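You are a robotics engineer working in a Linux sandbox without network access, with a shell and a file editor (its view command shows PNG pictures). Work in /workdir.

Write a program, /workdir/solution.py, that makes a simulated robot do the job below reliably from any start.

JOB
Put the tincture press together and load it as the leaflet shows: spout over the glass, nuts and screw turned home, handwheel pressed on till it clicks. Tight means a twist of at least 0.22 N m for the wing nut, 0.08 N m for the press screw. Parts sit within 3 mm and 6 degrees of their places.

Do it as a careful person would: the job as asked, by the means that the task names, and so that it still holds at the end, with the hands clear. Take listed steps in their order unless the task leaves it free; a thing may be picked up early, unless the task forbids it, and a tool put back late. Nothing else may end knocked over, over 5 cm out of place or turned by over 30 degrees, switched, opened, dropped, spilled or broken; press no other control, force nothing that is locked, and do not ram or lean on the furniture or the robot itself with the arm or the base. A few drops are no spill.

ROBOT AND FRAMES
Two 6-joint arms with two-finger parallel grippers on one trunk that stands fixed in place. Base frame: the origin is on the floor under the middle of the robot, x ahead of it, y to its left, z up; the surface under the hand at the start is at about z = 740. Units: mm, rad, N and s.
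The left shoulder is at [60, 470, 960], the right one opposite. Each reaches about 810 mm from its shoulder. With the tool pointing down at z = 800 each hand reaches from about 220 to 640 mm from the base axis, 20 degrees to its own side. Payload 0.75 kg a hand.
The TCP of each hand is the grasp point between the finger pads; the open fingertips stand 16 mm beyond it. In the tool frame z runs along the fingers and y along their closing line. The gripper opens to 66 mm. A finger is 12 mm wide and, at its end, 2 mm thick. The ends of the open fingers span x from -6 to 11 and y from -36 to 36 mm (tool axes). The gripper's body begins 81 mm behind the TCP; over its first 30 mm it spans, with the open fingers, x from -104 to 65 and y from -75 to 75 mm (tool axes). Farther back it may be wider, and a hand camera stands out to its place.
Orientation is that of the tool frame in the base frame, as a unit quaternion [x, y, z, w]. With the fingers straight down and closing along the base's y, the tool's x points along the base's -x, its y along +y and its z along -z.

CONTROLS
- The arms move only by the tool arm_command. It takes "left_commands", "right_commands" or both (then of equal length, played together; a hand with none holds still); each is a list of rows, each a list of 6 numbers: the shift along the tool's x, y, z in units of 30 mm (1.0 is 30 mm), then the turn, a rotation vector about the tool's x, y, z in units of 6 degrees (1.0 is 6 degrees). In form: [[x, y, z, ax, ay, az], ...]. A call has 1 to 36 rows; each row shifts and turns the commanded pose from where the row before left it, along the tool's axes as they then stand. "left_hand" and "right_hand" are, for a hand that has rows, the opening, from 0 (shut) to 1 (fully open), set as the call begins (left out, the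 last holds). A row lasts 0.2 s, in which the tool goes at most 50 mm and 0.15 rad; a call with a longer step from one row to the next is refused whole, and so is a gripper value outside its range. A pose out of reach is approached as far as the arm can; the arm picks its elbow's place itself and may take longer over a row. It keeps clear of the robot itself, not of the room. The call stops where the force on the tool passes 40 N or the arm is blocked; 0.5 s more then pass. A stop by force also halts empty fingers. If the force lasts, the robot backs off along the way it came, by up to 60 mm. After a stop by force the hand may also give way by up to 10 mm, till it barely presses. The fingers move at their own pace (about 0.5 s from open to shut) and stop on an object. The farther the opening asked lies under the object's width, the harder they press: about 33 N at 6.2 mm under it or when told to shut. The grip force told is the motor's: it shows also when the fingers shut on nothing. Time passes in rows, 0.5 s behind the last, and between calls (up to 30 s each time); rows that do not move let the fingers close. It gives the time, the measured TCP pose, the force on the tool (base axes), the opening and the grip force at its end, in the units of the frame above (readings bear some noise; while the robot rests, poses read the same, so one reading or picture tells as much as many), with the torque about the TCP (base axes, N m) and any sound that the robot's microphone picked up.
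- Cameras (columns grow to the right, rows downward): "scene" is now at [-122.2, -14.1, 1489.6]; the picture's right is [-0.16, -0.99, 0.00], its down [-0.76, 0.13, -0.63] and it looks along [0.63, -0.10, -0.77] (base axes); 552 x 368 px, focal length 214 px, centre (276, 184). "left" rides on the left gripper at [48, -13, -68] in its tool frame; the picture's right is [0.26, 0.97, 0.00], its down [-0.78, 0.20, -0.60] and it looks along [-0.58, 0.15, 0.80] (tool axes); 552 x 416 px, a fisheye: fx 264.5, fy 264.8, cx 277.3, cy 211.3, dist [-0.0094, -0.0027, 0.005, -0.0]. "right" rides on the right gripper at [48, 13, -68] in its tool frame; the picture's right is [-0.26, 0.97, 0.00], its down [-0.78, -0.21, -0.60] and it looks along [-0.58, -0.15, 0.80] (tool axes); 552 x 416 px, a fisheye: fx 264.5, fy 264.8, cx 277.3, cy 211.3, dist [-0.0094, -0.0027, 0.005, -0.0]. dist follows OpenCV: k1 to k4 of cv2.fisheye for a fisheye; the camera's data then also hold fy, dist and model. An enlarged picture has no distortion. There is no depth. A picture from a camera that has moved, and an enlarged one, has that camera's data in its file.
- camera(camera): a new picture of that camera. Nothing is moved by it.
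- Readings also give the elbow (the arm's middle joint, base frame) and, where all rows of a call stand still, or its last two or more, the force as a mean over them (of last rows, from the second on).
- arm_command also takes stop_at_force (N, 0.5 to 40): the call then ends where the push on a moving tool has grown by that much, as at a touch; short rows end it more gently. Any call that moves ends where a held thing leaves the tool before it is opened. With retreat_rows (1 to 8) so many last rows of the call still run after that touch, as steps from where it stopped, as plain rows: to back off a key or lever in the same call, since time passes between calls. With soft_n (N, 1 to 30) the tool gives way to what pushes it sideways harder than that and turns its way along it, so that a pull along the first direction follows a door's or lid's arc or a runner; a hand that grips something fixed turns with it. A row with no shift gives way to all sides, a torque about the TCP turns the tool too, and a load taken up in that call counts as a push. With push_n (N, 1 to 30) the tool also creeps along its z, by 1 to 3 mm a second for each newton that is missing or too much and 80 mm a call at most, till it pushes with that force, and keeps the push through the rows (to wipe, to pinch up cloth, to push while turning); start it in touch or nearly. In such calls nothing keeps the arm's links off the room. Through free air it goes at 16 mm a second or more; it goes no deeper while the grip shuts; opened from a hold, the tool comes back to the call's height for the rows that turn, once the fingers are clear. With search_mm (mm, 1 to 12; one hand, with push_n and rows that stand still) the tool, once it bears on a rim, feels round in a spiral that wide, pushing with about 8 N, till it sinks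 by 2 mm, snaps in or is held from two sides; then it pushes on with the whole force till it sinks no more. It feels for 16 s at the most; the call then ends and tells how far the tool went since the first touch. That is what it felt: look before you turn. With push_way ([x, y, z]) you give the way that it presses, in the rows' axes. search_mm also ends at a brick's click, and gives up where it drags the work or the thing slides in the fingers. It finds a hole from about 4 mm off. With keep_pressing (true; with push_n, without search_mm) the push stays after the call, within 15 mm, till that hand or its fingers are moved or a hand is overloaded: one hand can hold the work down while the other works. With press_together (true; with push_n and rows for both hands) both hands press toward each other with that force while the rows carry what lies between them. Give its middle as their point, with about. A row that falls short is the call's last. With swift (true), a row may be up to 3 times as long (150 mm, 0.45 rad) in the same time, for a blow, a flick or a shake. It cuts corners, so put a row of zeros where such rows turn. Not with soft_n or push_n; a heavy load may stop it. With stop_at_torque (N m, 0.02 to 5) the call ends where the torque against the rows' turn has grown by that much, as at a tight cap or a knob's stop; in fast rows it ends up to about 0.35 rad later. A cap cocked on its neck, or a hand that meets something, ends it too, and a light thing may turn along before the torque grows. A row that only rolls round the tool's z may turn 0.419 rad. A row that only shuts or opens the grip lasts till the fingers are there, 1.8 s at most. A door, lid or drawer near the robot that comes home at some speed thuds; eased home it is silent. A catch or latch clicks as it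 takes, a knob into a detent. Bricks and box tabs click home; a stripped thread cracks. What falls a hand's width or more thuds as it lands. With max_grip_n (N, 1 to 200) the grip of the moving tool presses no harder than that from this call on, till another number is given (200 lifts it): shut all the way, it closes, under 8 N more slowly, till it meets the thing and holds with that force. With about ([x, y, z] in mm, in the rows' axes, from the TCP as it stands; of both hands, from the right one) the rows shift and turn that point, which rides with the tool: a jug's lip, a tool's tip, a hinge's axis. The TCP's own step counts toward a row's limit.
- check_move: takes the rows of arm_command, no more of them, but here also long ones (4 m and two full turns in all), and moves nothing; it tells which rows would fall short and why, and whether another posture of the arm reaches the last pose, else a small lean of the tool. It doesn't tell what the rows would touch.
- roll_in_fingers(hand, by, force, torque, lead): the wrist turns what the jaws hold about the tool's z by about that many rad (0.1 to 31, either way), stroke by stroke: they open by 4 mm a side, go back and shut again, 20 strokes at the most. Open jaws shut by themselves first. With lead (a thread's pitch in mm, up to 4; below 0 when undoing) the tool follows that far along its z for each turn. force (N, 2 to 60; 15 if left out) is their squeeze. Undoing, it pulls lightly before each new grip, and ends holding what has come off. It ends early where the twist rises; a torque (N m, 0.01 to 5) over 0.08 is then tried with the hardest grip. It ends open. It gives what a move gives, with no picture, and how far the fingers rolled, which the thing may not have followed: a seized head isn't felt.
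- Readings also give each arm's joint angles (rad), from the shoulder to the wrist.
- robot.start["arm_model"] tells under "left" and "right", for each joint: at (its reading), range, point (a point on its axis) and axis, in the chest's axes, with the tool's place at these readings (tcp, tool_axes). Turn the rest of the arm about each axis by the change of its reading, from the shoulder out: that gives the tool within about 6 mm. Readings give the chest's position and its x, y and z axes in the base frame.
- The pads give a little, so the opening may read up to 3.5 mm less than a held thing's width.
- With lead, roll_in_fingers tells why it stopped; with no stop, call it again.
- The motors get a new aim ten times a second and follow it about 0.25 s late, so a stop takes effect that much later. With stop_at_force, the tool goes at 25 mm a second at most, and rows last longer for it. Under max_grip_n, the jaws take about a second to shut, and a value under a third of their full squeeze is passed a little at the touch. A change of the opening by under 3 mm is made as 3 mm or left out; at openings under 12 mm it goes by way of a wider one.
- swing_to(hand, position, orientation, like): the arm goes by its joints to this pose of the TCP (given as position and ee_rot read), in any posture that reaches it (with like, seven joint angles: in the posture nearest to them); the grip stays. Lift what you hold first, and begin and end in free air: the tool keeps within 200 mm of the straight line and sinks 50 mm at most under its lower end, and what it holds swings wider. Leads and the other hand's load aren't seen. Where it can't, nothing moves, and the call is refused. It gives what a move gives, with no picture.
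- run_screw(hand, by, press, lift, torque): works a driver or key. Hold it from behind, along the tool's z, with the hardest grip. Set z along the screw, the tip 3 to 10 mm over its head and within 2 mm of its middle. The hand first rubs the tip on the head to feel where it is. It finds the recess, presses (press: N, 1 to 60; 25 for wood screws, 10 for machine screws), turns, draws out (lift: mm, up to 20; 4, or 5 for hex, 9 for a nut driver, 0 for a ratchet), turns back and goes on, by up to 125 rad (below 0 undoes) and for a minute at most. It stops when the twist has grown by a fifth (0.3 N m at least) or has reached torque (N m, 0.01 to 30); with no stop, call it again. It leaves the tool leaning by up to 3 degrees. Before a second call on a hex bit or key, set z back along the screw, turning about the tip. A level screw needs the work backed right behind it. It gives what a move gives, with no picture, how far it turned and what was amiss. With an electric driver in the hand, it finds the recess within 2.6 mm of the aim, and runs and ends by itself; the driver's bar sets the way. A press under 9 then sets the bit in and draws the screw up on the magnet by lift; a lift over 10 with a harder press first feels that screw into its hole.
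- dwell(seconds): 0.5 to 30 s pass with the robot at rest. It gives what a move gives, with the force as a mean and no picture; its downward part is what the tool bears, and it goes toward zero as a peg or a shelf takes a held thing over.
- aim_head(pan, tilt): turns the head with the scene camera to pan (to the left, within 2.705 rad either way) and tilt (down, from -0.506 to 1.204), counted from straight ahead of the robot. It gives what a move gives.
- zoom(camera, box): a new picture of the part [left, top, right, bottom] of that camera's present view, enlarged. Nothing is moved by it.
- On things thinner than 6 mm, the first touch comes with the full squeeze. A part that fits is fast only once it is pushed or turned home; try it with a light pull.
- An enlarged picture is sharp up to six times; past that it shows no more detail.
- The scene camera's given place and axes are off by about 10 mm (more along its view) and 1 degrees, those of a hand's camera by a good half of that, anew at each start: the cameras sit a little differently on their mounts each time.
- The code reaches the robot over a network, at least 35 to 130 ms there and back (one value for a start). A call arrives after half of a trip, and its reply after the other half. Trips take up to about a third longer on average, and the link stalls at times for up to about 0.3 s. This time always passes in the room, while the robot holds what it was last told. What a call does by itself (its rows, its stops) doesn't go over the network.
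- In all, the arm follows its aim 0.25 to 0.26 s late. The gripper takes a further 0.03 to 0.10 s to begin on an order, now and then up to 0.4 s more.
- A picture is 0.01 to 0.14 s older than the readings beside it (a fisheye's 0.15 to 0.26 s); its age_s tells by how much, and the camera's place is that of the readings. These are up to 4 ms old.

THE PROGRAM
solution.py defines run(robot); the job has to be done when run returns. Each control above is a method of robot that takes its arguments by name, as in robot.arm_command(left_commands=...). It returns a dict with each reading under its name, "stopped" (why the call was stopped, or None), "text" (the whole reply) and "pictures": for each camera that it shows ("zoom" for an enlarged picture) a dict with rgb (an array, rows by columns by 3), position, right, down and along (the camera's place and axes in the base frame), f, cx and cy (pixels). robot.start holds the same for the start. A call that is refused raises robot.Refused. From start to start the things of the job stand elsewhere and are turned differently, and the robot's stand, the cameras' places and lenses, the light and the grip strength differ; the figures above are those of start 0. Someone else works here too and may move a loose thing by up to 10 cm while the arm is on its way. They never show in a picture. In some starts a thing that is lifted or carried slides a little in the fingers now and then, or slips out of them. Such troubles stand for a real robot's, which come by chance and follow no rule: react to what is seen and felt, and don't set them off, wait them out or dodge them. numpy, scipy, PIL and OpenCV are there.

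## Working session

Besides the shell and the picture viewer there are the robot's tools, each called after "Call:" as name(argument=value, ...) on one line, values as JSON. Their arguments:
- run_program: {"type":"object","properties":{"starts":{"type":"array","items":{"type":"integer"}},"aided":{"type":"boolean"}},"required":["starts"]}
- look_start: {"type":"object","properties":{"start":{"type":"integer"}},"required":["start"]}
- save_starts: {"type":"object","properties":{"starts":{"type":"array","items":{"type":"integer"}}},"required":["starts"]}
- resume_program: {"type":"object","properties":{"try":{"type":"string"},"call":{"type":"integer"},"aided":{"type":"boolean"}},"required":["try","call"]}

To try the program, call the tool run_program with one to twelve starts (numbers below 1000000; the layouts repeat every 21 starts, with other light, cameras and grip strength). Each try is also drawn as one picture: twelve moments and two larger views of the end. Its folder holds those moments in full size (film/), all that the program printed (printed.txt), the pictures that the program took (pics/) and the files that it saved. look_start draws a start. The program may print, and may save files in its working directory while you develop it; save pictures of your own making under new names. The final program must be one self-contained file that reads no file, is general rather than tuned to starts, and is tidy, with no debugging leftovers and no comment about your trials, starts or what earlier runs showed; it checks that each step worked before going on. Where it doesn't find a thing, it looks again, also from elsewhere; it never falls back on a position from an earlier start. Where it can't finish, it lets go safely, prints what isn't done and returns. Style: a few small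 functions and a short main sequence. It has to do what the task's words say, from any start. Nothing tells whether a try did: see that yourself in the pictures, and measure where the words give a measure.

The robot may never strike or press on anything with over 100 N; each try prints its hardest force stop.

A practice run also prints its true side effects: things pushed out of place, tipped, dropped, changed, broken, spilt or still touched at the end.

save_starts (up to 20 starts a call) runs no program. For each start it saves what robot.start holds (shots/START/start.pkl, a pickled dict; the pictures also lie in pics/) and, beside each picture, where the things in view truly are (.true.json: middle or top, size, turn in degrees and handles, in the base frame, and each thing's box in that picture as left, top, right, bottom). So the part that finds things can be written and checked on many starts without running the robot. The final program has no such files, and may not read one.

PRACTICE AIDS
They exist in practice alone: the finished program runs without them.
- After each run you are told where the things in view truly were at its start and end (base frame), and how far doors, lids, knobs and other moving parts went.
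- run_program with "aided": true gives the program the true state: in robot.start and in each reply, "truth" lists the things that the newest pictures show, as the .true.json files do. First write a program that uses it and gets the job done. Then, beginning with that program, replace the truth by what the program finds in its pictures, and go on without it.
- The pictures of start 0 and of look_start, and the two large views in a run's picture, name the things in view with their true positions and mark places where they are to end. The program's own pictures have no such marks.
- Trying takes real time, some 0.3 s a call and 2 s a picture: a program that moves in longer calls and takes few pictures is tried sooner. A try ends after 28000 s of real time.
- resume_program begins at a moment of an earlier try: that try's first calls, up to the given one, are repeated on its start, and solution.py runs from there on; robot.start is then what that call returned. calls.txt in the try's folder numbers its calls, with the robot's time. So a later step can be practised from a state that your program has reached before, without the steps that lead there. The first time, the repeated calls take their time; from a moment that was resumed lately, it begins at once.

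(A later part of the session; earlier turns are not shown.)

```bash
cd /workdir && cat src/6_room.py src/7_finding.py src/8_bench.py
```

```text
# ---------------------------------------------------------------- room to move

CELL, MAP_CORNER, MAP_SIZE = 2.0, np.array([-60, -840]), np.array([420, 840])
MAP_X, MAP_Y = np.indices(MAP_SIZE) * CELL + MAP_CORNER[:, None, None]
MARGINS = np.array([0, 2, 4, 6, 10, 14, 20, 30])
CROWDING = np.array([np.inf, np.inf, 30, 16, 9, 5, 2.5, 1, 0])      # the cost of keeping just so many margins


def cells(points):
    index = np.clip((points[..., :2] - MAP_CORNER) / CELL + 0.5, 0, MAP_SIZE - 1).astype(np.int32)
    return index[..., 0], index[..., 1]


def footprint(points):
    hull = cv2.convexHull(np.ascontiguousarray(np.transpose(cells(points)[::-1])))
    return cv2.fillConvexPoly(np.zeros(MAP_SIZE, np.uint8), hull, 1) > 0


def covered(solid, T):
    cover = footprint(place(T, solid.corners))
    return cover & ~footprint(place(T, solid.hollow.corners)) if solid.hollow and lean(T) < 0.3 else cover


def widen(image, radius):
    size = 2 * int(radius / CELL) + 1
    return cv2.dilate(image, cv2.getStructuringElement(cv2.MORPH_ELLIPSE, (size, size)))


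def depth_inside(mask):
    return cv2.distanceTransform(np.uint8(mask), cv2.DIST_L2, 5) * CELL


def lattice(xs, ys, zs, spacing=11):
    """Points all over the two z faces of a box."""
    return np.transpose(mesh(*(np.linspace(a, b, int((b - a) / spacing) + 2) for a, b in (xs, ys)), zs))


FINGER_POINTS = np.vstack([lattice((-2 - 0.35 * back, 10 + 0.3 * back), (0, 2 + 0.33 * back), [FINGERTIP - back])
                           for back in (0, 8, 18, 30, 44, 60)])
HAND_POINTS = np.vstack([lattice((-38, 30), (-77, 77), (-75, -102)), lattice((42, 66), (-28, 28), (-73, -95)),
                         lattice((-116, -45), (-25, 25), (-100, -142)), lattice((-35, 35), (-35, 35), (-150, -220), 24)])
FOREARM_POINTS = np.vstack([circle(42, z, n=8) for z in range(60, 320, 25)])


class Terrain:
    """The heights of what stands on the table, and of what may stand beyond the stretch that the parts lie on."""

    def __init__(self, things, beyond):
        from_shoulder = np.hypot(MAP_X - 60, abs(MAP_Y) - 470)
        height = TABLE + np.select([from_shoulder < 75, from_shoulder < 115, MAP_X < 160], [270, 110, 75], -4)
        height = height.astype(np.float32)
        for shape, T in things:
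            for solid in shape.solids:
                cover = covered(solid, T)
                height[cover] = np.maximum(height[cover], place(T, solid.corners)[:, 2].max())
        self.levels = np.stack([widen(height, margin) for margin in MARGINS], -1).astype(np.int16)
        self.unknown = TABLE + np.select([beyond < 70, abs(MAP_Y) > 630, MAP_X > 260], [-8, 900, 275], -8)
        self.free = depth_inside((beyond < 20) & (height < TABLE))

    def crowding(self, arm, q, opening, load=np.zeros((0, 3)), drop=0):
        """For each set of joint angles, a cost that grows as the arm and its load come near to things."""
        costs, opening = [np.zeros(0)], np.broadcast_to(opening, len(q))
        for first in range(0, len(q), 300):
            some = slice(first, first + 300)
            tools, fingers = arm.forward(q[some]), FINGER_POINTS + opening[some, None, None] * [0, 0.5, 0]
            body = np.hstack([place(tools, HAND_POINTS), place(arm.elbow(q[some]), FOREARM_POINTS)]) - [0, 0, 6]
            points = np.hstack([body, place(tools, fingers), place(tools, fingers * [1, -1, 1]), place(tools, load)])
            spots, z = cells(points), points[..., 2] - drop
            kept = np.all(z[..., None] > self.levels[spots] - 0.5, 1).sum(1)
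            costs.append(CROWDING[kept] + 0.3 * np.sum(z < self.unknown[spots], 1))
        return np.concatenate(costs)

    def route(self, arm, goal, load=np.zeros((0, 3))):
        """Joint angles that lift the tool, swing it over what is in the way and lower it onto the goal."""
        ends, best = (arm.planned, goal), (np.inf, None)
        for level in np.arange(max(T[2, 3] for T in ends), TABLE + 480, 20):
            up, down = (arm.inverse(pose(z=np.linspace(0, level - T[2, 3], 12)) @ T) for T in ends)
            up, down = arm.within_limits(up, arm.plan), arm.within_limits(down, down[0])
            across = np.linspace(up[-1], down[-1], int(abs(up[-1] - down[-1]).max() / 0.04) + 2)
            cost = (min(self.crowding(arm, across, arm.gap, load, 18).max(), 200) + 0.06 * (level - TABLE)
                    + 0.3 * min(self.crowding(arm, np.vstack([up[2:], down[2:]]), arm.gap, load).max(), 200))
            if cost < best[0]:
                best = cost, np.vstack([up, across, down[::-1]])
            if best[0] < 0.06 * (level + 20 - TABLE):
                break
        return best[1]

# ---------------------------------------------------------------- finding things by their colour

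# Logarithms of redness, yellowness and brightness against the table's wood, and the spread of the last.
COLOURS = {"wood": (0, 0, 0, 0.5), "bright": (-0.24, -0.25, 0.85, 0.45), "clear": (-0.2, -0.18, 0.55, 0.7),
           "dark": (-0.21, -0.25, -0.95, 0.45), "herb": (-0.17, 0.02, 0.85, 0.4), "pine": (-0.06, 0.1, 0.6, 0.35),
           "blue": (-0.45, -0.45, 0.5, 0.5), "green": (-0.62, 0.03, 0.45, 0.5), "red": (0.72, -0.13, -0.25, 0.5)}
WORKTOP = (MAP_X > 170) & (MAP_X < 720) & (abs(MAP_Y) < 780)


def likeness(view, colours):
    """For each of the colours, how much each pixel looks like it."""
    tones = np.log(cv2.GaussianBlur(view.rgb, (0, 0), 0.7) + 0.03) @ np.float32([[1, 0, 0], [-1, 1, 1], [0, -1, 0]])
    tones -= np.percentile(tones[::4, ::4], 88, (0, 1))
    for _ in range(3):
        wood = np.exp(-100 * (tones[..., 0] ** 2 + tones[..., 1] ** 2))
        tones -= np.tensordot(wood, tones) / wood.sum()
    tones[..., 2] -= cv2.blur(wood * tones[..., 2], (101, 101)) / (cv2.blur(wood, (101, 101)) + 0.01)
    for *middle, spread in map(COLOURS.get, colours):
        yield np.exp(-0.5 * (tones - middle) ** 2 @ np.array([0.07 + 0.2 * norm(middle[:2])] * 2 + [spread]) ** -2)


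def unhidden(view, things):
    """The pixels that neither the fingers nor the known things cover."""
    mask = cv2.circle(np.zeros(view.size[::-1], np.float32), view.centre.astype(int).tolist(), 258, 1, -1)
    bodies = [place(view.tool @ pose(y=side * view.gap / 2), finger.corners) for side, finger in zip((-1, 1), FINGERS)]
    bodies = [(body[:, None] + body).reshape(-1, 3) / 2 for body in bodies]
    for body in bodies + [place(T, solid.corners) for shape, T in things for solid in shape.solids]:
        cv2.fillConvexPoly(mask, cv2.convexHull(view.project(place(inv(view.pose), body)).astype(np.int32)), 0)
    return cv2.erode(mask, np.ones((5, 5)))


def from_above(views, colour, height, things=()):
    """Maps, at a height over the table, of where the views show a colour and where they show wood."""
    total = np.zeros((*MAP_SIZE, 3), np.float32) + [0, 0.005, 0.05]
    for view in views:
        X = place(inv(view.pose), np.dstack([MAP_X, MAP_Y, np.full(MAP_SIZE, TABLE + height)]))
        mask, pixels = unhidden(view, things), view.project(X)
        layers = np.dstack([*likeness(view, (colour, "wood")), mask]) * mask[..., None]
        total += sample(layers, pixels) * (view.shows(pixels) * (400 / norm(X, axis=2)) ** 4)[..., None]
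    for known, T in things:
        total[widen(np.uint8(footprint(place(T, known.corners))), 5) > 0] = 0, 0.8, 1
    return np.float32(total[..., 0] / total[..., 2]), np.float32(total[..., 1] / total[..., 2])


def table_top(views):
    """A map of the distance inside the table's edge."""
    wood = cv2.morphologyEx(np.uint8(from_above(views, "wood", 0)[1] > 0.5), cv2.MORPH_OPEN, np.ones((9, 9)))
    patches = cv2.connectedComponents(wood)[1]
    largest = patches == np.bincount(patches[wood > 0]).argmax()
    top = footprint(np.c_[MAP_X[largest], MAP_Y[largest]])
    return depth_inside(top) - depth_inside(~top)


def herb_share(view, T):
    """How much of the bundle's top at T shows the colour of herbs."""
    points = np.vstack([circle(r, BUNDLE.height, n=r) for r in (8, 14, 19)])
    X = place(inv(view.pose) @ T, points)
    greenness = np.log(view.smooth(2)) @ np.float32([-2, 4, -2])
    herb = sample(greenness, view.project(X)[None])[0] > np.percentile(greenness, 30) + 0.14
    seen = view.arm.clear(view, X, view.gap)
    return np.sum(seen & herb) / max(seen.sum(), 10)


def stencils(shape, T):
    """Filters for the shape's face less its border, and for the table round it."""
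    T, reach = pose(*MAP_CORNER + 200) @ T, int((shape.radius + 28) / CELL)
    crop = lambda mask: np.float32(mask[100 - reach:101 + reach, 100 - reach:101 + reach])
    face = crop(np.any([covered(solid, T) for solid in shape.solids if place(T, solid.corners)[:, 2].max() > shape.face - 12], 0))
    whole = crop(np.any([footprint(place(T, solid.corners)) for solid in shape.solids], 0))
    border, ring = widen(face, 10) - widen(face, 2), widen(whole, 26) - widen(whole, 8)
    face *= 1 + 3 * widen(1 - face, 8)
    return face / face.sum() - border / border.sum(), ring / ring.sum()


def guesses(views, shape, things, count=3):
    """The likeliest poses of a shape on the table."""
    colour, wood = from_above(views, shape.colour, shape.face, things)
    turned = np.concatenate([pose(yaw=(around(16) if lean(rest) else shape.yaws(10 / shape.radius))) @ rest for rest in shape.rests])
    merits, which = np.zeros(MAP_SIZE), np.zeros(MAP_SIZE, int)
    for k, (face, ring) in enumerate(stencils(shape, T) for T in turned):
        merit = cv2.filter2D(colour, -1, face) * cv2.filter2D(wood, -1, ring) * WORKTOP
        merits, which = np.maximum(merits, merit), np.where(merit > merits, k, which)
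    for _ in range(count):
        best = np.unravel_index(merits.argmax(), MAP_SIZE)
        if merits[best] > 0.03:
            yield pose(MAP_X[best], MAP_Y[best], TABLE) @ turned[which[best]]
        merits *= np.hypot(MAP_X - MAP_X[best], MAP_Y - MAP_Y[best]) > shape.radius + 10


def rivals(shape, T):
    """The poses that a rough look cannot tell from T."""
    if shape is NUT and T[2, 3] < TABLE + 20:
        return np.concatenate([pose(*NUT.middle(T)[:2, 3], TABLE, around(12)) @ rest for rest in NUT.rests])
    return T @ pose(yaw=SCREW.yaws(PI / 6)) if shape is SCREW else [T]


# ---------------------------------------------------------------- the bench

@dataclass(eq=False)
class Part:
    shape: Shape
    seat: np.ndarray = None     # its place in the base's frame
    entry: float = 0            # how far above the seat it first meets what takes it
    drop: float = 0             # how far above the seat the fingers must let it go
    pitch: float = 0            # of its thread
    twist: float = 0            # at which it is tight, in N m
    pose: np.ndarray = None     # where in the room it was last
    lost: bool = True           # not known to lie there any more
    mounted: bool = False

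    @property
    def corners(self):
        return place(self.pose, self.shape.corners)


class Bench:
    """The arms and all that is known about the table."""

    def __init__(self, robot):
        self.arms = [Arm(robot, name) for name in ("left", "right")]
        self.base, self.holder = Part(BASE), Part(HOLDER)
        self.parts = [Part(GLASS, pose(0, GLASS_Y, 8), 3), Part(PAN, pose(0, AXIS_Y, 56), 4),
                      Part(DISC, pose(0, AXIS_Y, 60), 10), Part(SLEEVE, pose(0, AXIS_Y, 60), 10),
                      Part(BUNDLE, pose(0, AXIS_Y, 70), 55, 42), Part(PLATE, pose(0, AXIS_Y, 110), 15),
                      Part(BAR, pose(0, AXIS_Y, 175), 34),
                      *(Part(NUT, pose(x, AXIS_Y, 191), 18, 8, 1.25, 0.22) for x in POSTS),
                      Part(SCREW, pose(0, AXIS_Y, 138), 59, 15, 3, 0.08), Part(WHEEL, pose(0, AXIS_Y, 240), 8, 3)]
        self.bar, self.screw, self.wheel = self.parts[6], self.parts[9], self.parts[10]
        self.everything = [self.base, self.holder] + self.parts
        self.beyond = np.full(MAP_SIZE, np.inf)     # the distance from the stretch of table that the parts lie on
        self.inside = np.zeros(MAP_SIZE)            # the distance inside the table's edge
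        self.sightings, self.bases, self.hold = [], [], None
        self.holder_shift = np.zeros(2)

    def things(self, *without):
        return [(part.shape, part.pose) for part in self.everything if not part.lost and part not in without]

    def put(self, part, T):
        """Note where a part is; what is mounted on the base goes with the base."""
        for other in self.parts:
            if other.mounted and part is self.base:
                other.pose = T @ inv(part.pose) @ other.pose
        part.pose, part.lost = T, False

    def terrain(self, *without):
        """A lost part is still steered clear of where it last was."""
        without += (self.hold.part,) if self.hold else ()
        return Terrain([(part.shape, part.pose) for part in self.everything
                        if part.pose is not None and part not in without], self.beyond)

    def mark_out(self, inside):
        """Note the table's edge, and the stretch of it that the things lie on, short of the leaflet behind."""
        corners = np.vstack([part.corners for part in self.everything if not part.lost])
        low, high = corners.min(0), corners.max(0)
        stretch = footprint(np.vstack([corners, rectangle(0, min(high[0], 520), low[1], high[1], 0)]))
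        self.inside, self.beyond = inside, depth_inside(~stretch | (inside < 25))

    def from_shoulders(self, points):
        return norm(points[..., None, :2] - [arm.shoulder[:2] for arm in self.arms], axis=-1)

    def travel(self, arm, goal):
        """Take the tool to a pose in free air; the other arm makes way first."""
        for other in self.arms:
            if other is not arm:
                self.park(other)
        self.swing(arm, goal)

    def swing(self, arm, goal):
        load = self.hold.load if self.hold and self.hold.arm is arm else np.zeros((0, 3))
        arm.fly(arm.rows(self.terrain().route(arm, goal, load), 40), 0.6)

    def park(self, arm):
        home = pose(285, -470 * arm.side, 1080, 0, PI)
        if norm(arm.tool[:3, 3] - home[:3, 3]) > 30:
            self.swing(arm, home)

    def vantages(self, arm, point, far, steep, count=3000):
        """Joint angles, with their costs, from which the camera sees a point from the given range of distances."""
        def draw(low, high):
            return RANDOM.uniform(low, high, count)

        cameras = (pose(*point, draw(-PI, PI), PI - steep * np.sqrt(draw(0, 1))) @ pose(z=-draw(*far), yaw=draw(-PI, PI))
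                   @ pose(pitch=draw(-0.2, 0.2), roll=draw(-0.45, -0.05)))
        q = arm.inverse(cameras @ inv(arm.camera))
        q = q[arm.allows(q, 0.05)][:600]
        tilt = PI - lean(arm.forward(q)) if len(q) else 0
        return q, self.terrain().crowding(arm, q, WIDEST, drop=15) + 20 * np.maximum(tilt - 0.9, 0)

    def go_over(self, point, far, steep, arms):
        """Bring one of the cameras to where it looks down on a point; gives its arm."""
        options = []
        for arm in arms:
            q, costs = self.vantages(arm, point, far, steep)
            if len(q):
                cameras = arm.forward(q) @ arm.camera
                costs += (norm(cameras[:, :3, 3] - point, axis=1) / 2 + norm(cameras[:, :2, 3] - point[:2], axis=1)
                          + 20 * abs(q - arm.joints).max(1) + 400 * cameras[:, 2, 2]) / 20
                options.append((costs.min(), arm, q[costs.argmin()]))
        cost, arm, q = min(options, key=lambda option: option[0], default=(np.inf, None, None))
        if not np.isfinite(cost):
            raise Setback("no camera can get a view there")
        self.travel(arm, arm.forward(q))
        return arm

    def survey_views(self):
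        return [self.go_over(np.array([x, -arm.side * y, TABLE]), (340, 460), 0.6, [arm]).look()
                for arm in self.arms for x, y in ((300, 480), (520, 420), (560, 120), (300, 130))]

    def views_round(self, T):
        """Two wide views, from different sides, of the table under a pose."""
        middle = np.r_[np.clip(T[:2, 3], (260, -600), (560, 600)), TABLE]
        return [self.go_over(middle + [0, y, 0], (320, 460), 0.7, self.arms).look() for y in (-70, 70)]

    def find_fingers(self, views):
        """Fix each camera's place on its hand by where it sees the open fingers."""
        for arm in self.arms:
            seen = [inv(view.pose) @ fit(view, OPEN_FINGERS, view.tool, [6, 4, 7, 0, 0, 0], axes=view.tool)[0]
                    for view in views if view.arm is arm]
            arm.fingers_seen = np.median(seen, 0)
            arm.mount_error[:3] = -(arm.mount @ arm.fingers_seen)[:3, 3]

    def sight_base(self, count):
        """Look at the base from postures that differ widely, and calibrate the arms on it."""
        views, bases = [], self.bases + [self.base.pose]
        for arm in self.arms:
            used = [view.read for view, _, _ in self.sightings if view.arm is arm] + [arm.read]
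            q, costs = self.vantages(arm, self.base.pose[:3, 3] + [0, 0, 80], (260, 480), 1.0, 6000)
            far = norm(arm.forward(q)[:, :3, 3] - self.base.pose[:3, 3], axis=1)
            for _ in range(count):
                novelty = norm((q[:, None] - used) * [1, 1, 1, 1.5, 1.5, 0.5], axis=2).min(1)
                used.append(q[np.argmax(novelty - far / 300 - costs / 5)])
                self.travel(arm, arm.forward(used[-1]))
                views.append(arm.look(BASE, self.base.pose))
        for doubt in (0.3,) if self.bases else (1.4, 1, 0.4):
            fits = [fit(view, BASE, bases[-1], doubt * np.array([18, 18, 12, 0.035, 0.035, 0.05]), self.things(self.base),
                        windows=(3, 3, 2, 1.5, 1, 1, 1)) for view in views]
            found = [(view, inv(view.pose) @ T, len(self.bases)) for view, (T, support) in zip(views, fits) if support > 0.65]
            note("sight", np.array([support for _, support in fits]) * 100)
            if len(found) < count:
                raise Setback("the base could not be measured")
            calibrate(self.arms, self.sightings + found, bases)
        self.sightings, self.bases = self.sightings + found, bases
        self.put(self.base, bases[-1])


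def measure(bench, view, part, starts, doubt):
    """Fit a part to a view from each of the starting poses and note the best; gives how far the part has moved."""
    shape, whole, windows = part.shape, [part], (2, 1.5, 1, 0.6, 0.6)
    if part is bench.base:
        shape, whole = (FRAME, [part, bench.bar]) if bench.bar.mounted else (BASE, whole)
        windows = (3, 2, 1.5, 1, 1)
    others = bench.things(*whole) + ([(bench.hold.shape, bench.hold.pose)] if bench.hold else [])
    fits = [fit(view, shape, T, [*doubt[:5], max(doubt[5], 0.2 * (lean(T) > 0.5))], others, windows=windows) for T in starts]
    T, support = max(fits, key=lambda found: found[1])
    if shape is BUNDLE:
        support = herb_share(view, T)
    note("measure", part.shape.name, view.arm.name, "%.2f" % support, untwist(inv(part.pose) @ T) * DEG, np.sort([f[1] * 100 for f in fits])[::-1][1:6] if len(fits) > 1 else "")
    if support < (0.62 if lean(T) > 0.5 else shape.support):
        part.lost = True
        raise Setback(f"the {part.shape.name} is not where it was")
    if shape is NUT and abs(lean(T) - PI / 2) < 0.27:   # a nut rocks on its hub, but it is grasped as if it lay level
        T = NUT.middle(T) @ pose(z=-8.5) @ LYING
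    shift = apart(T, part.pose)
    bench.put(part, T)
    return shift


def locate(bench, arm, part):
    """Measure a part's pose from where the hand is."""
    doubt = [4, 4, 3, 0.008, 0.008, 0.02] if part is bench.base else [6, 6, 4, 0.015, 0.015, 0]
    return measure(bench, arm.look(part.shape, part.pose), part, [part.pose], doubt)


def inspect(bench, part, guess):
    """Go and see whether a part lies at about the guessed pose."""
    bench.put(part, guess)
    try:
        arm = bench.go_over(part.shape.middle(guess)[:3, 3], (170 + part.shape.height, 450), 0.8, bench.arms)
        view = arm.look(part.shape, guess)
        measure(bench, view, part, rivals(part.shape, guess), [7, 7, 3, 0.008, 0.008, 0.06 * (part.shape.turns > 0)])
        measure(bench, view, part, [part.pose], [2, 2, 2, 0.01, 0.01, 0])
    except Setback:
        part.lost = True
    return not part.lost


def places_to_look(bench, part):
    """Where a lost part may be: at its last place, near there, or anywhere on the table."""
    last = part.pose
    if last is not None:
        yield last
    if part is bench.screw:
        find(bench, bench.holder)
        yield bench.holder.pose @ pose(z=8)
        return
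    if last is not None:
        yield from guesses(bench.views_round(last), part.shape, bench.things(part), 2)
    yield from guesses(bench.survey_views(), part.shape, bench.things(part), 4)


def find(bench, part):
    last = part.pose
    if not any(inspect(bench, part, guess) for guess in places_to_look(bench, part)):
        part.pose = last
        raise Setback(f"the {part.shape.name} cannot be found")


def find_lost(bench):
    for part in bench.everything:
        if part.lost:
            find(bench, part)


def survey(bench):
    """Look the table over, calibrate the arms on the base and find every part."""
    views = bench.survey_views()
    bench.find_fingers(views)
    clearest_first = [BASE, BAR, WHEEL, HOLDER, SCREW, PAN, SLEEVE, DISC, BUNDLE, PLATE, NUT, GLASS]
    for part in sorted(bench.everything, key=lambda part: clearest_first.index(part.shape)):
        if part is bench.screw:
            bench.put(part, bench.holder.pose @ pose(z=8))
            continue
        guess = next(guesses(views, part.shape, bench.things(part)), None)
        if guess is None:
            raise Setback(f"the {part.shape.name} is not in view")
        bench.put(part, guess)
        if part is bench.base:
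            bench.sight_base(5)
    for part in sorted(bench.everything[1:], key=lambda part: -part.pose[1, 3]):
        inspect(bench, part, part.pose)
    bench.mark_out(table_top(views))
```

```bash
cd /workdir && cat src/9_handling.py src/9r_clearing.py src/9t_threads.py src/9z_main.py
```

```text
# ---------------------------------------------------------------- picking and placing

HOVER, RELAY = 45, 25      # the height to look from; the cost of setting a part down on the way
IN_HAND = np.array([2.5, 0.7, 2.5, 0.025, 0.06, 0.02])


def efforts(arm, grasps, places, terrain, rise=HOVER + 5):
    """The cost of holding a part at each of the places by each of the grasps; infinite where the arm cannot."""
    tools = places[:, None] @ np.array([grasp.tool for grasp in grasps])
    openings = np.broadcast_to([grasp.opening for grasp in grasps], tools.shape[:2])
    tilt, costs = PI - lean(tools), np.full(tools.shape[:2], np.inf)
    q, above = arm.inverse(tools), arm.inverse(pose(z=rise) @ tools)
    able = (tilt < 0.95) & arm.allows(q, 0.07) & arm.allows(above, 0.03) & (abs(q - above).max(-1) < 1)
    costs[able] = (12 * tilt[able] + 25 * np.maximum(1.0 - above[able, 2], 0) + 20 * np.maximum(0.65 - q[able, 4], 0)
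                   + terrain.crowding(arm, q[able], openings[able]))
    return costs + 20 * np.where(lean(places) < 0.5, lean(places), 0)[:, None]


def free_spots(shape, room, count):
    """Poses on the table in which a shape can be set down, by a map of the room that there is round each place."""
    x, y = (RANDOM.permutation(np.argwhere(room > 30))[:20 * count] * CELL + MAP_CORNER).T
    spots = pose(x, y, TABLE, RANDOM.uniform(-PI, PI, len(x))) @ RANDOM.choice(shape.rests + shape.leans, len(x))
    return spots[room[cells(place(spots, shape.cloud))].min(1) > 20][:count]


def plan_carry(bench, part, goals, firm):
    """The first carry on the cheapest way to one of the goals: the arm, the grasp, the place and if it is a goal."""
    shape, terrain = part.shape, bench.terrain(part)
    places = np.concatenate([[part.pose], goals])
    costs = np.array([efforts(arm, shape.grasps, places, terrain) for arm in bench.arms])
    costs[:, 1:, [firm and not grasp.firm for grasp in shape.grasps]] = np.inf
    if (costs[:, :1] + costs[:, 1:]).min(initial=np.inf) > RELAY + 10 and shape is not SCREW:
        shared = np.hypot(MAP_X - 60, abs(MAP_Y) + 470) < 690
        near = np.hypot(MAP_X - part.pose[0, 3], MAP_Y - part.pose[1, 3]) < 200
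        count = 12000 // len(shape.grasps)
        spots = np.concatenate([free_spots(shape, terrain.free * zone, count // n) for zone, n in ((shared, 1), (near, 2))])
        places = np.concatenate([places, spots])
        costs = np.hstack([costs, [efforts(arm, shape.grasps, spots, terrain) for arm in bench.arms]])
    is_goal = np.arange(1, len(places)) <= len(goals)
    to_go = np.where(is_goal, 0, np.inf)
    for _ in range(2):
        holding = (costs[:, 1:] + to_go[:, None]).min(1, keepdims=True)
        to_go = np.where(is_goal, 0, (costs[:, 1:] + holding).min((0, 2)) + RELAY)
    total = costs[:, :1] + costs[:, 1:] + (to_go + norm(places[1:, :3, 3] - part.pose[:3, 3], axis=1) / 100)[:, None]
    if not np.isfinite(total.min()):
        raise Setback(f"no hand can take the {shape.name} there")
    a, n, g = np.unravel_index(total.argmin(), total.shape)
    note("plan", shape.name, bench.arms[a].name, part.pose[:2, 3], "goal" if is_goal[n] else "", places[n + 1][:3, 3], "cost %.0f+%.0f+%.0f" % (costs[a, 0, g], costs[a, n + 1, g], to_go[n]), "tilt %.2f" % (PI - lean(part.pose @ shape.grasps[g].tool)))
    return bench.arms[a], shape.grasps[g], places[n + 1], is_goal[n]


class Hold:
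    """A part in a hand."""

    def __init__(self, arm, part, grasp):
        self.arm, self.part, self.grasp, self.shape, self.origin = arm, part, grasp, part.shape, part.pose
        shift = (inv(arm.tool) @ part.pose @ grasp.tool)[:3, 3]
        self.in_tool = pose(shift[0], 0, shift[2]) @ inv(grasp.tool)

    @property
    def pose(self):
        return self.arm.tool @ self.in_tool

    @property
    def load(self):
        return place(self.in_tool, self.shape.cloud)

    def see(self):
        """Measure how the part sits between the fingers; whether it was found there."""
        view, pads = self.arm.look(self.shape, self.pose), self.arm.tool @ pose(z=8)
        T, support = fit(view, self.shape, self.pose, IN_HAND, axes=pads)
        close, to_beat = support, support + 0.1
        for swing in (0, -0.3, 0.3, -0.6, 0.6) if support < 0.8 else ():
            other, share = fit(view, self.shape, pads @ pose(pitch=swing) @ inv(pads) @ self.pose, 3 * IN_HAND, axes=pads)
            merit = share - norm(((inv(other) - inv(self.pose)) @ pads)[:3, 3]) / 50
            if merit > to_beat:
                T, support, to_beat = other, share, merit
        note("hand", self.shape.name, "%.2f %.2f" % (close, support), "gap", self.arm.gap, untwist(inv(view.tool) @ T @ self.grasp.tool) * DEG)
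        if support >= self.shape.support - 0.1:
            self.in_tool = inv(view.tool) @ T
        return support >= self.shape.support - 0.1

    def efforts(self, places, terrain):
        return efforts(self.arm, [Grasp(inv(self.in_tool), self.grasp.width, self.grasp.opening)], places, terrain)[:, 0]

    def check(self, bench, goal):
        """Make sure that the part is held, and not so askew that the hand cannot take it to the goal."""
        if not (-6 < self.arm.gap - self.grasp.width < 3 and self.see()):
            raise Setback(f"the {self.shape.name} is not in the hand as it should be")
        if apart(self.in_tool @ self.grasp.tool, np.eye(4)) > 9 and self.efforts(goal[None], bench.terrain())[0] > 60:
            raise Setback(f"the {self.shape.name} has slid in the hand")


def approach(bench, arm, part, grasp):
    """Bring the open fingers round a part, aiming by the camera."""
    if abs(arm.gap - grasp.opening) > 3:
        arm.grip(grasp.opening)
    bench.travel(arm, pose(z=HOVER) @ part.pose @ grasp.tool)
    locate(bench, arm, part)
    for _ in range(3):
        tool = part.pose @ grasp.tool
        tips = place(tool, FINGER_POINTS)[:, 2].min()
        arm.settle(pose(z=np.clip(part.corners[:, 2].max() + 6 - tips, 10, HOVER)) @ tool, 1.3)
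        if locate(bench, arm, part) < 1.5:
            break
    arm.glide(part.pose @ grasp.tool)
    note("at", untwist(inv(part.pose @ grasp.tool) @ arm.tool) * DEG)
    if arm.tool[2, 3] - arm.planned[2, 3] > 4.5:
        raise Setback(f"the fingers did not get round the {part.shape.name}")


def pick(bench, arm, part, grasp):
    approach(bench, arm, part, grasp)
    arm.grip(0, part.shape.squeeze)
    bench.hold, part.lost, part.mounted = Hold(arm, part, grasp), True, False
    arm.glide(pose(z=HOVER) @ arm.planned, 10)


def release(arm, opening, rise=HOVER):
    """Take the strain off the arm, open the fingers and lift them."""
    arm.glide(arm.tool)
    arm.grip(opening)
    arm.glide(pose(z=rise) @ arm.planned)


def let_go(bench):
    hold, bench.hold = bench.hold, None
    bench.put(hold.part, hold.pose)
    release(hold.arm, hold.grasp.opening)


def lower(arm, goal, entry, drop=0):
    """Take the tool down to a goal, feeling for the way in if what it holds stands on an edge."""
    for depth in sorted({max(entry - 7, drop - 2.5), drop - 2.5}, reverse=True):
        arm.glide(pose(z=depth) @ goal, 5)
        note("depth", depth, (arm.tool - goal)[:3, 3], arm.force)
        if entry and arm.tool[2, 3] - goal[2, 3] > max(depth, drop) + 2.6:
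            arm.push(6, search_mm=5)
            note("search", (arm.tool - goal)[:3, 3], arm.force, arm.reply["text"].split("head pan")[-1][:300])
            goal = pose(*(arm.tool - goal)[:2, 3]) @ goal


def set_down(bench, spot):
    hold, entry = bench.hold, 32 * (bench.hold.shape is SCREW)
    bench.travel(hold.arm, pose(z=entry + 25) @ spot @ inv(hold.in_tool))
    hold.see()
    hold.arm.settle(pose(z=entry + 10) @ spot @ inv(hold.in_tool), 1.5)
    lower(hold.arm, pose(z=-1) @ spot @ inv(hold.in_tool), entry)
    let_go(bench)
    hold.part.pose = pose(*(hold.part.pose - spot)[:2, 3]) @ spot
    view = hold.arm.look(hold.shape, hold.part.pose)
    measure(bench, view, hold.part, rivals(hold.shape, hold.part.pose), [6, 6, 4, 0.015, 0.015, 0])


def put_aside(bench):
    """Set down what is held, at a place that suits the way it now sits in the fingers."""
    hold, terrain = bench.hold, bench.terrain()
    spots = np.concatenate([[hold.origin], free_spots(hold.shape, terrain.free, 1500 * (hold.shape is not SCREW))])
    costs = hold.efforts(spots, terrain) + norm((spots - hold.origin)[:, :3, 3], axis=1) / 30 + 10 * (lean(spots) > 0.5)
    set_down(bench, spots[costs.argmin()])


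def fetch(bench, part, goals, firm):
    """Get the part into a hand that can hold it at one of the goals; gives that goal."""
    for _ in range(6):
        arm, grasp, spot, is_goal = plan_carry(bench, part, goals, firm)
        pick(bench, arm, part, grasp)
        bench.hold.check(bench, spot)
        if is_goal:
            return spot
        set_down(bench, spot)
    raise Setback(f"the {part.shape.name} does not get to its place")


def align(bench, seat, height):
    """Hold the part just over its seat, by what the camera shows of both; gives the tool's pose at the seat."""
    def over(z):
        return bench.base.pose @ pose(z=z) @ seat @ inv(hold.in_tool)

    hold = bench.hold
    bench.travel(hold.arm, over(height + 14))
    for turn in range(4):
        hold.check(bench, bench.base.pose @ pose(z=hold.part.drop) @ seat)
        locate(bench, hold.arm, bench.base)
        note("off", untwist(inv(bench.base.pose @ pose(z=height) @ seat) @ hold.pose) * DEG)
        if turn and apart(hold.arm.tool, over(height)) < 1.3:
            break
        hold.arm.settle(over(height))
    return over(0)


def sits(bench, part, slack=0):
    """Whether the part is on its seat, or at most `slack` above it."""
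    off = inv(bench.base.pose @ part.seat) @ part.pose
    turns = 0 if part.pitch else part.shape.turns
    turn = abs(np.angle(np.exp(1j * heading(off) * turns))) / max(turns, 1)
    errors = np.array([norm(place(off, np.array([[0, 0, part.shape.height / 2]]))[0, :2]), max(off[2, 3] - slack, -off[2, 3]), lean(off), turn])
    note("SITS", part.shape.name, errors * [1, 1, 57.3, 57.3], off[2, 3].round(1))
    return np.all(errors < np.array([3.5, 2.7, min(2.2 / part.shape.radius, 0.09), 0.065]) * (3 if part.shape is BUNDLE else 1))


def put_on(bench, part):
    """Take a part to the press and lower it onto its seat."""
    seats = part.seat @ pose(yaw=around(24 if part.pitch else part.shape.turns or 24))
    make_room(bench, part)
    goal = fetch(bench, part, bench.base.pose @ pose(z=part.drop) @ seats, True)
    arm, seat = bench.hold.arm, pose(z=-part.drop) @ inv(bench.base.pose) @ goal
    checkpoint(bench, part.shape.name + " held")
    lower(arm, align(bench, seat, part.entry + 4), part.entry, part.drop)
    let_go(bench)
    part.pose, part.mounted = bench.base.pose @ seat if part.shape is BUNDLE else part.pose, True
    locate(bench, arm, bench.base)
    locate(bench, arm, part)


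# ---------------------------------------------------------------- making room

def ease(bench, shape, T, terrain):
    """The cost of the easiest grasp of a shape at T."""
    return min(efforts(arm, shape.grasps, T[None], terrain).min() for arm in bench.arms)


def drag(bench, arm, part, grasp, shift, safe=lambda ahead: True):
    """Slide a part over the table. The arm gives under the load, so its aim leads by what it has fallen behind."""
    approach(bench, arm, part, grasp)
    arm.grip(0)
    note("post", arm.gap)
    start, way = arm.tool[:2, 3], unit(shift)
    for _ in range(int(norm(shift) / 20) + 6):
        gone = (arm.tool[:2, 3] - start) @ way
        ahead = start + way * min(gone + 24, norm(shift)) - arm.tool[:2, 3]
        note("pull", gone.round(), "off", np.cross([*way, 0], [*(arm.tool[:2, 3] - start), 0])[2].round(), (arm.tool - arm.planned)[:3, 3], arm.force)
        if not safe(ahead) or gone > norm(shift) - 4 or arm.reply["stopped"]:
            break
        arm.glide(pose(*ahead) @ arm.planned, 8)
    note("slid", gone.round(), "of", norm(shift).round(), arm.gap, arm.force, (arm.tool - arm.planned)[:3, 3], arm.reply["stopped"])
    arm.stalls += gone < min(norm(shift) / 2, 60)
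    release(arm, grasp.opening)


def set_aside(bench, part, keep_off, press):
    """Move a part to a free place from which it will be easy to take to the press."""
    terrain = Terrain(bench.things(part) + keep_off, bench.beyond)
    spots = free_spots(part.shape, terrain.free - 8, 24000 // len(part.shape.grasps))
    firm = [grasp for grasp in part.shape.grasps if grasp.firm]
    later = np.min([efforts(arm, firm, spots, terrain).min(1) + 0.15 * max(far - 560, 0)
                    for arm, far in zip(bench.arms, bench.from_shoulders(press[:3, 3]))], 0)
    set_down(bench, fetch(bench, part, spots[np.argsort(later)[:len(spots) // 3]], False))


def shift_holder(bench, part, keep_off):
    """Draw the holder aside by its screw, no farther than it may end from its place, to let a hand get at a part."""
    holder, screw = bench.holder, bench.screw
    others = bench.things(part, holder, screw)
    room = Terrain(bench.things(holder, screw) + keep_off, bench.beyond).free

    def cost(move):
        beside = [(HOLDER, move @ holder.pose), (SCREW, move @ screw.pose)]
        return (ease(bench, part.shape, part.pose, Terrain(others + beside, bench.beyond))
                + ease(bench, SCREW, move @ screw.pose, Terrain(others + beside[:1], bench.beyond))
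                + 10 * max(8 - room[cells(place(move @ holder.pose, HOLDER.cloud))].min(), 0))

    far, way = mesh((20, 36), around(12))
    move = min(pose(*-bench.holder_shift) @ pose(far * np.cos(way), far * np.sin(way)), key=cost)
    note("plan holder", move[:2, 3], cost(move), cost(np.eye(4)))
    if cost(move) < cost(np.eye(4)) - 10:
        arm, grasp, end, _ = plan_carry(bench, screw, [move @ screw.pose], True)
        drag(bench, arm, screw, grasp, move[:2, 3])
        bench.put(screw, end)
        bench.holder_shift += move[:2, 3]
        bench.put(holder, move @ holder.pose)
        locate(bench, arm, holder)
        locate(bench, arm, screw)


def make_room(bench, part, keep_off=()):
    """Move the one thing, if there is one, that keeps the hands from a part."""
    def without(other=None):
        gone = (other, bench.holder) if other is bench.screw and part is not other else (other,)
        return ease(bench, part.shape, part.pose, bench.terrain(part, *gone))

    if without() > 25 and not part.mounted:
        blocker = min((other for other in bench.parts if not other.mounted), key=without)
        if without(blocker) < without() - 12 and blocker is bench.screw:
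            shift_holder(bench, part, list(keep_off))
        elif without(blocker) < without() - 12:
            set_aside(bench, blocker, [*keep_off, (FRAME, part.shape.middle(part.pose))], bench.base.pose)


# ---------------------------------------------------------------- turning and pressing

def upright_grasp(bench, part):
    """The arm and the grasp that put the wrist's last axis on the part's own, with room to roll both ways."""
    options = []
    upright = [grasp for grasp in part.shape.grasps if grasp.firm and lean(grasp.tool) > PI - 0.01]
    for arm in bench.arms:
        for grasp, cost in zip(upright, efforts(arm, upright, part.pose[None], bench.terrain(part), 25)[0]):
            tool = pose(*-grasp.tool[:2, 3]) @ grasp.tool
            roll = arm.side * arm.inverse(part.pose @ tool)[5]
            options.append((cost + 20 * abs(roll + 0.3), arm, Grasp(tool, grasp.width, grasp.opening)))
    cost, arm, grasp = min(options, key=lambda option: option[0])
    if not np.isfinite(cost):
        raise Setback(f"no hand can turn the {part.shape.name}")
    return arm, grasp


def tighten(arm, twist_wanted):
    """Turn on in small steps; whether the wrist's reading reached the wanted twist."""
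    for _ in range(30):
        arm.send(np.vstack([arm.roll(0.035), np.zeros((2, 6))]))
        tell(arm, np.eye(4), "more")
        if arm.torque >= twist_wanted:
            return True
    return False


def turn_home(bench, part):
    """Turn a part down its thread in half turns, following its lead, until it is tight."""
    arm, grasp = upright_grasp(bench, part)
    approach(bench, arm, part, grasp)
    to_go = (part.pose - bench.base.pose @ part.seat)[2, 3]
    friction = [0.1]
    note("to go", to_go)
    for stroke in range(int(2 * part.drop / part.pitch) + 8):
        angle = max(2 - arm.side * arm.plan[5], 0.1)
        depth = np.clip(angle / (2 * PI) * part.pitch + (stroke == 0), 0, max(to_go, 0))
        share, to_go = np.linspace(0, 1, 9), to_go - depth
        rows = arm.rows(arm.inverse(arm.planned @ pose(z=share * depth, yaw=share * angle)), turn=0.14)
        stopped = not arm.send(np.vstack([np.zeros(6), rows]), 0, stop_at_torque=max(part.twist, 0.12))
        tell(arm, bench.base.pose @ part.seat @ grasp.tool, "turn %d" % stroke)
        part.pose = bench.base.pose @ part.seat @ pose(z=max(to_go, 0), yaw=heading(inv(bench.base.pose) @ arm.tool @ inv(grasp.tool)))
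        if stopped and tighten(arm, part.twist + 0.12 + np.median(friction)):
            part.pose = bench.base.pose @ part.seat @ pose(yaw=heading(inv(bench.base.pose) @ arm.tool @ inv(grasp.tool)))
            release(arm, grasp.opening)
            locate(bench, arm, bench.base)
            locate(bench, arm, part)
            return
        arm.send(np.vstack([np.zeros(6), arm.roll(-PI)]), grasp.opening)
        friction.append(abs(arm.torque))
        if apart(arm.tool, arm.planned) > 1.5:
            arm.settle(arm.planned)
    raise Setback(f"the {part.shape.name} does not come tight")


def press_home(bench, part):
    """Press on the handwheel's hub with the shut fingertips until it clicks."""
    tips = grasps(0, part.shape.height, ANY_WAY, part.shape.height, 0, 0, (0, 0.15))
    costs = np.array([efforts(arm, tips, part.pose[None], bench.terrain(part), 25)[0] for arm in bench.arms])
    a, g = np.unravel_index(costs.argmin(), costs.shape)
    arm, tool = bench.arms[a], tips[g].tool
    bench.travel(arm, pose(z=25) @ part.pose @ tool)
    locate(bench, arm, part)
    arm.grip(0)
    arm.settle(pose(z=8) @ part.pose @ tool, 1.5)
    arm.glide(part.pose @ tool, 5)
    for force in (18, 24, 30, 30):
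        if not any(hand.heard_snap for hand in bench.arms):
            arm.push(force)
            tell(arm, part.pose @ tool, "press %d" % force)
    release(arm, 0)
    arm.grip(WIDEST)
    if not any(hand.heard_snap for hand in bench.arms):
        raise Setback("the handwheel does not click")


# ---------------------------------------------------------------- the job

def mount(bench, part):
    """Put one part on the press and make it fast, from whatever state it is in."""
    if part is bench.wheel:
        if not inspect(bench, bench.screw, bench.screw.pose):
            raise Setback("the screw's square cannot be made out")
        part.seat = pose(*part.seat[:3, 3], heading(inv(bench.base.pose) @ bench.screw.pose))
        for arm in bench.arms:
            arm.heard_snap &= part.mounted
    slack = part.drop + 3 if part.pitch or part is bench.wheel else 0
    if not sits(bench, part, slack):
        put_on(bench, part)
        if not sits(bench, part, slack):
            raise Setback(f"the {part.shape.name} did not go into its place")
    part.mounted = True
    checkpoint(bench, part.shape.name + " on")
    if part.pitch:
        turn_home(bench, part)
    if part is bench.wheel:
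        press_home(bench, part)
    if slack and not sits(bench, part):
        raise Setback(f"the {part.shape.name} is not home")


def free_hands(bench):
    """Put back what is still held, and lift the open fingers off whatever they are at."""
    hold = bench.hold
    if hold and hold.arm.gap > max(hold.grasp.width - 15, 1.5):
        try:
            put_aside(bench)
        except Setback:
            if bench.hold:
                let_go(bench)
    elif hold:
        bench.hold, hold.part.pose = None, pose(*hold.pose[:2, 3], hold.origin[2, 3]) @ pose(*-hold.origin[:3, 3]) @ hold.origin
    for arm in bench.arms:
        if arm.tool[2, 3] < TABLE + 270:
            arm.restart()
            release(arm, arm.gap + 8, 50)
        arm.grip(WIDEST)


def persist(bench, step, *arguments):
    """Do a step; after a setback, free the hands, find what is lost and try again."""
    for tries_left in range(5, -1, -1):
        try:
            if step is not survey:
                find_lost(bench)
            return step(bench, *arguments)
        except Setback as setback:
            note("SETBACK", setback, [arm.reply["stopped"] for arm in bench.arms])
            free_hands(bench)
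            if not tries_left:
                raise


def work(bench, first=0):
    if not first:
        persist(bench, survey)
        checkpoint(bench, "surveyed")
    if first < 2:
        persist(bench, bring_base_near)
    for n, part in list(enumerate(bench.parts))[max(first - 2, 0):]:
        checkpoint(bench, "step%d" % (n + 2))
        persist(bench, mount, part)
    for arm in bench.arms:
        bench.park(arm)
```

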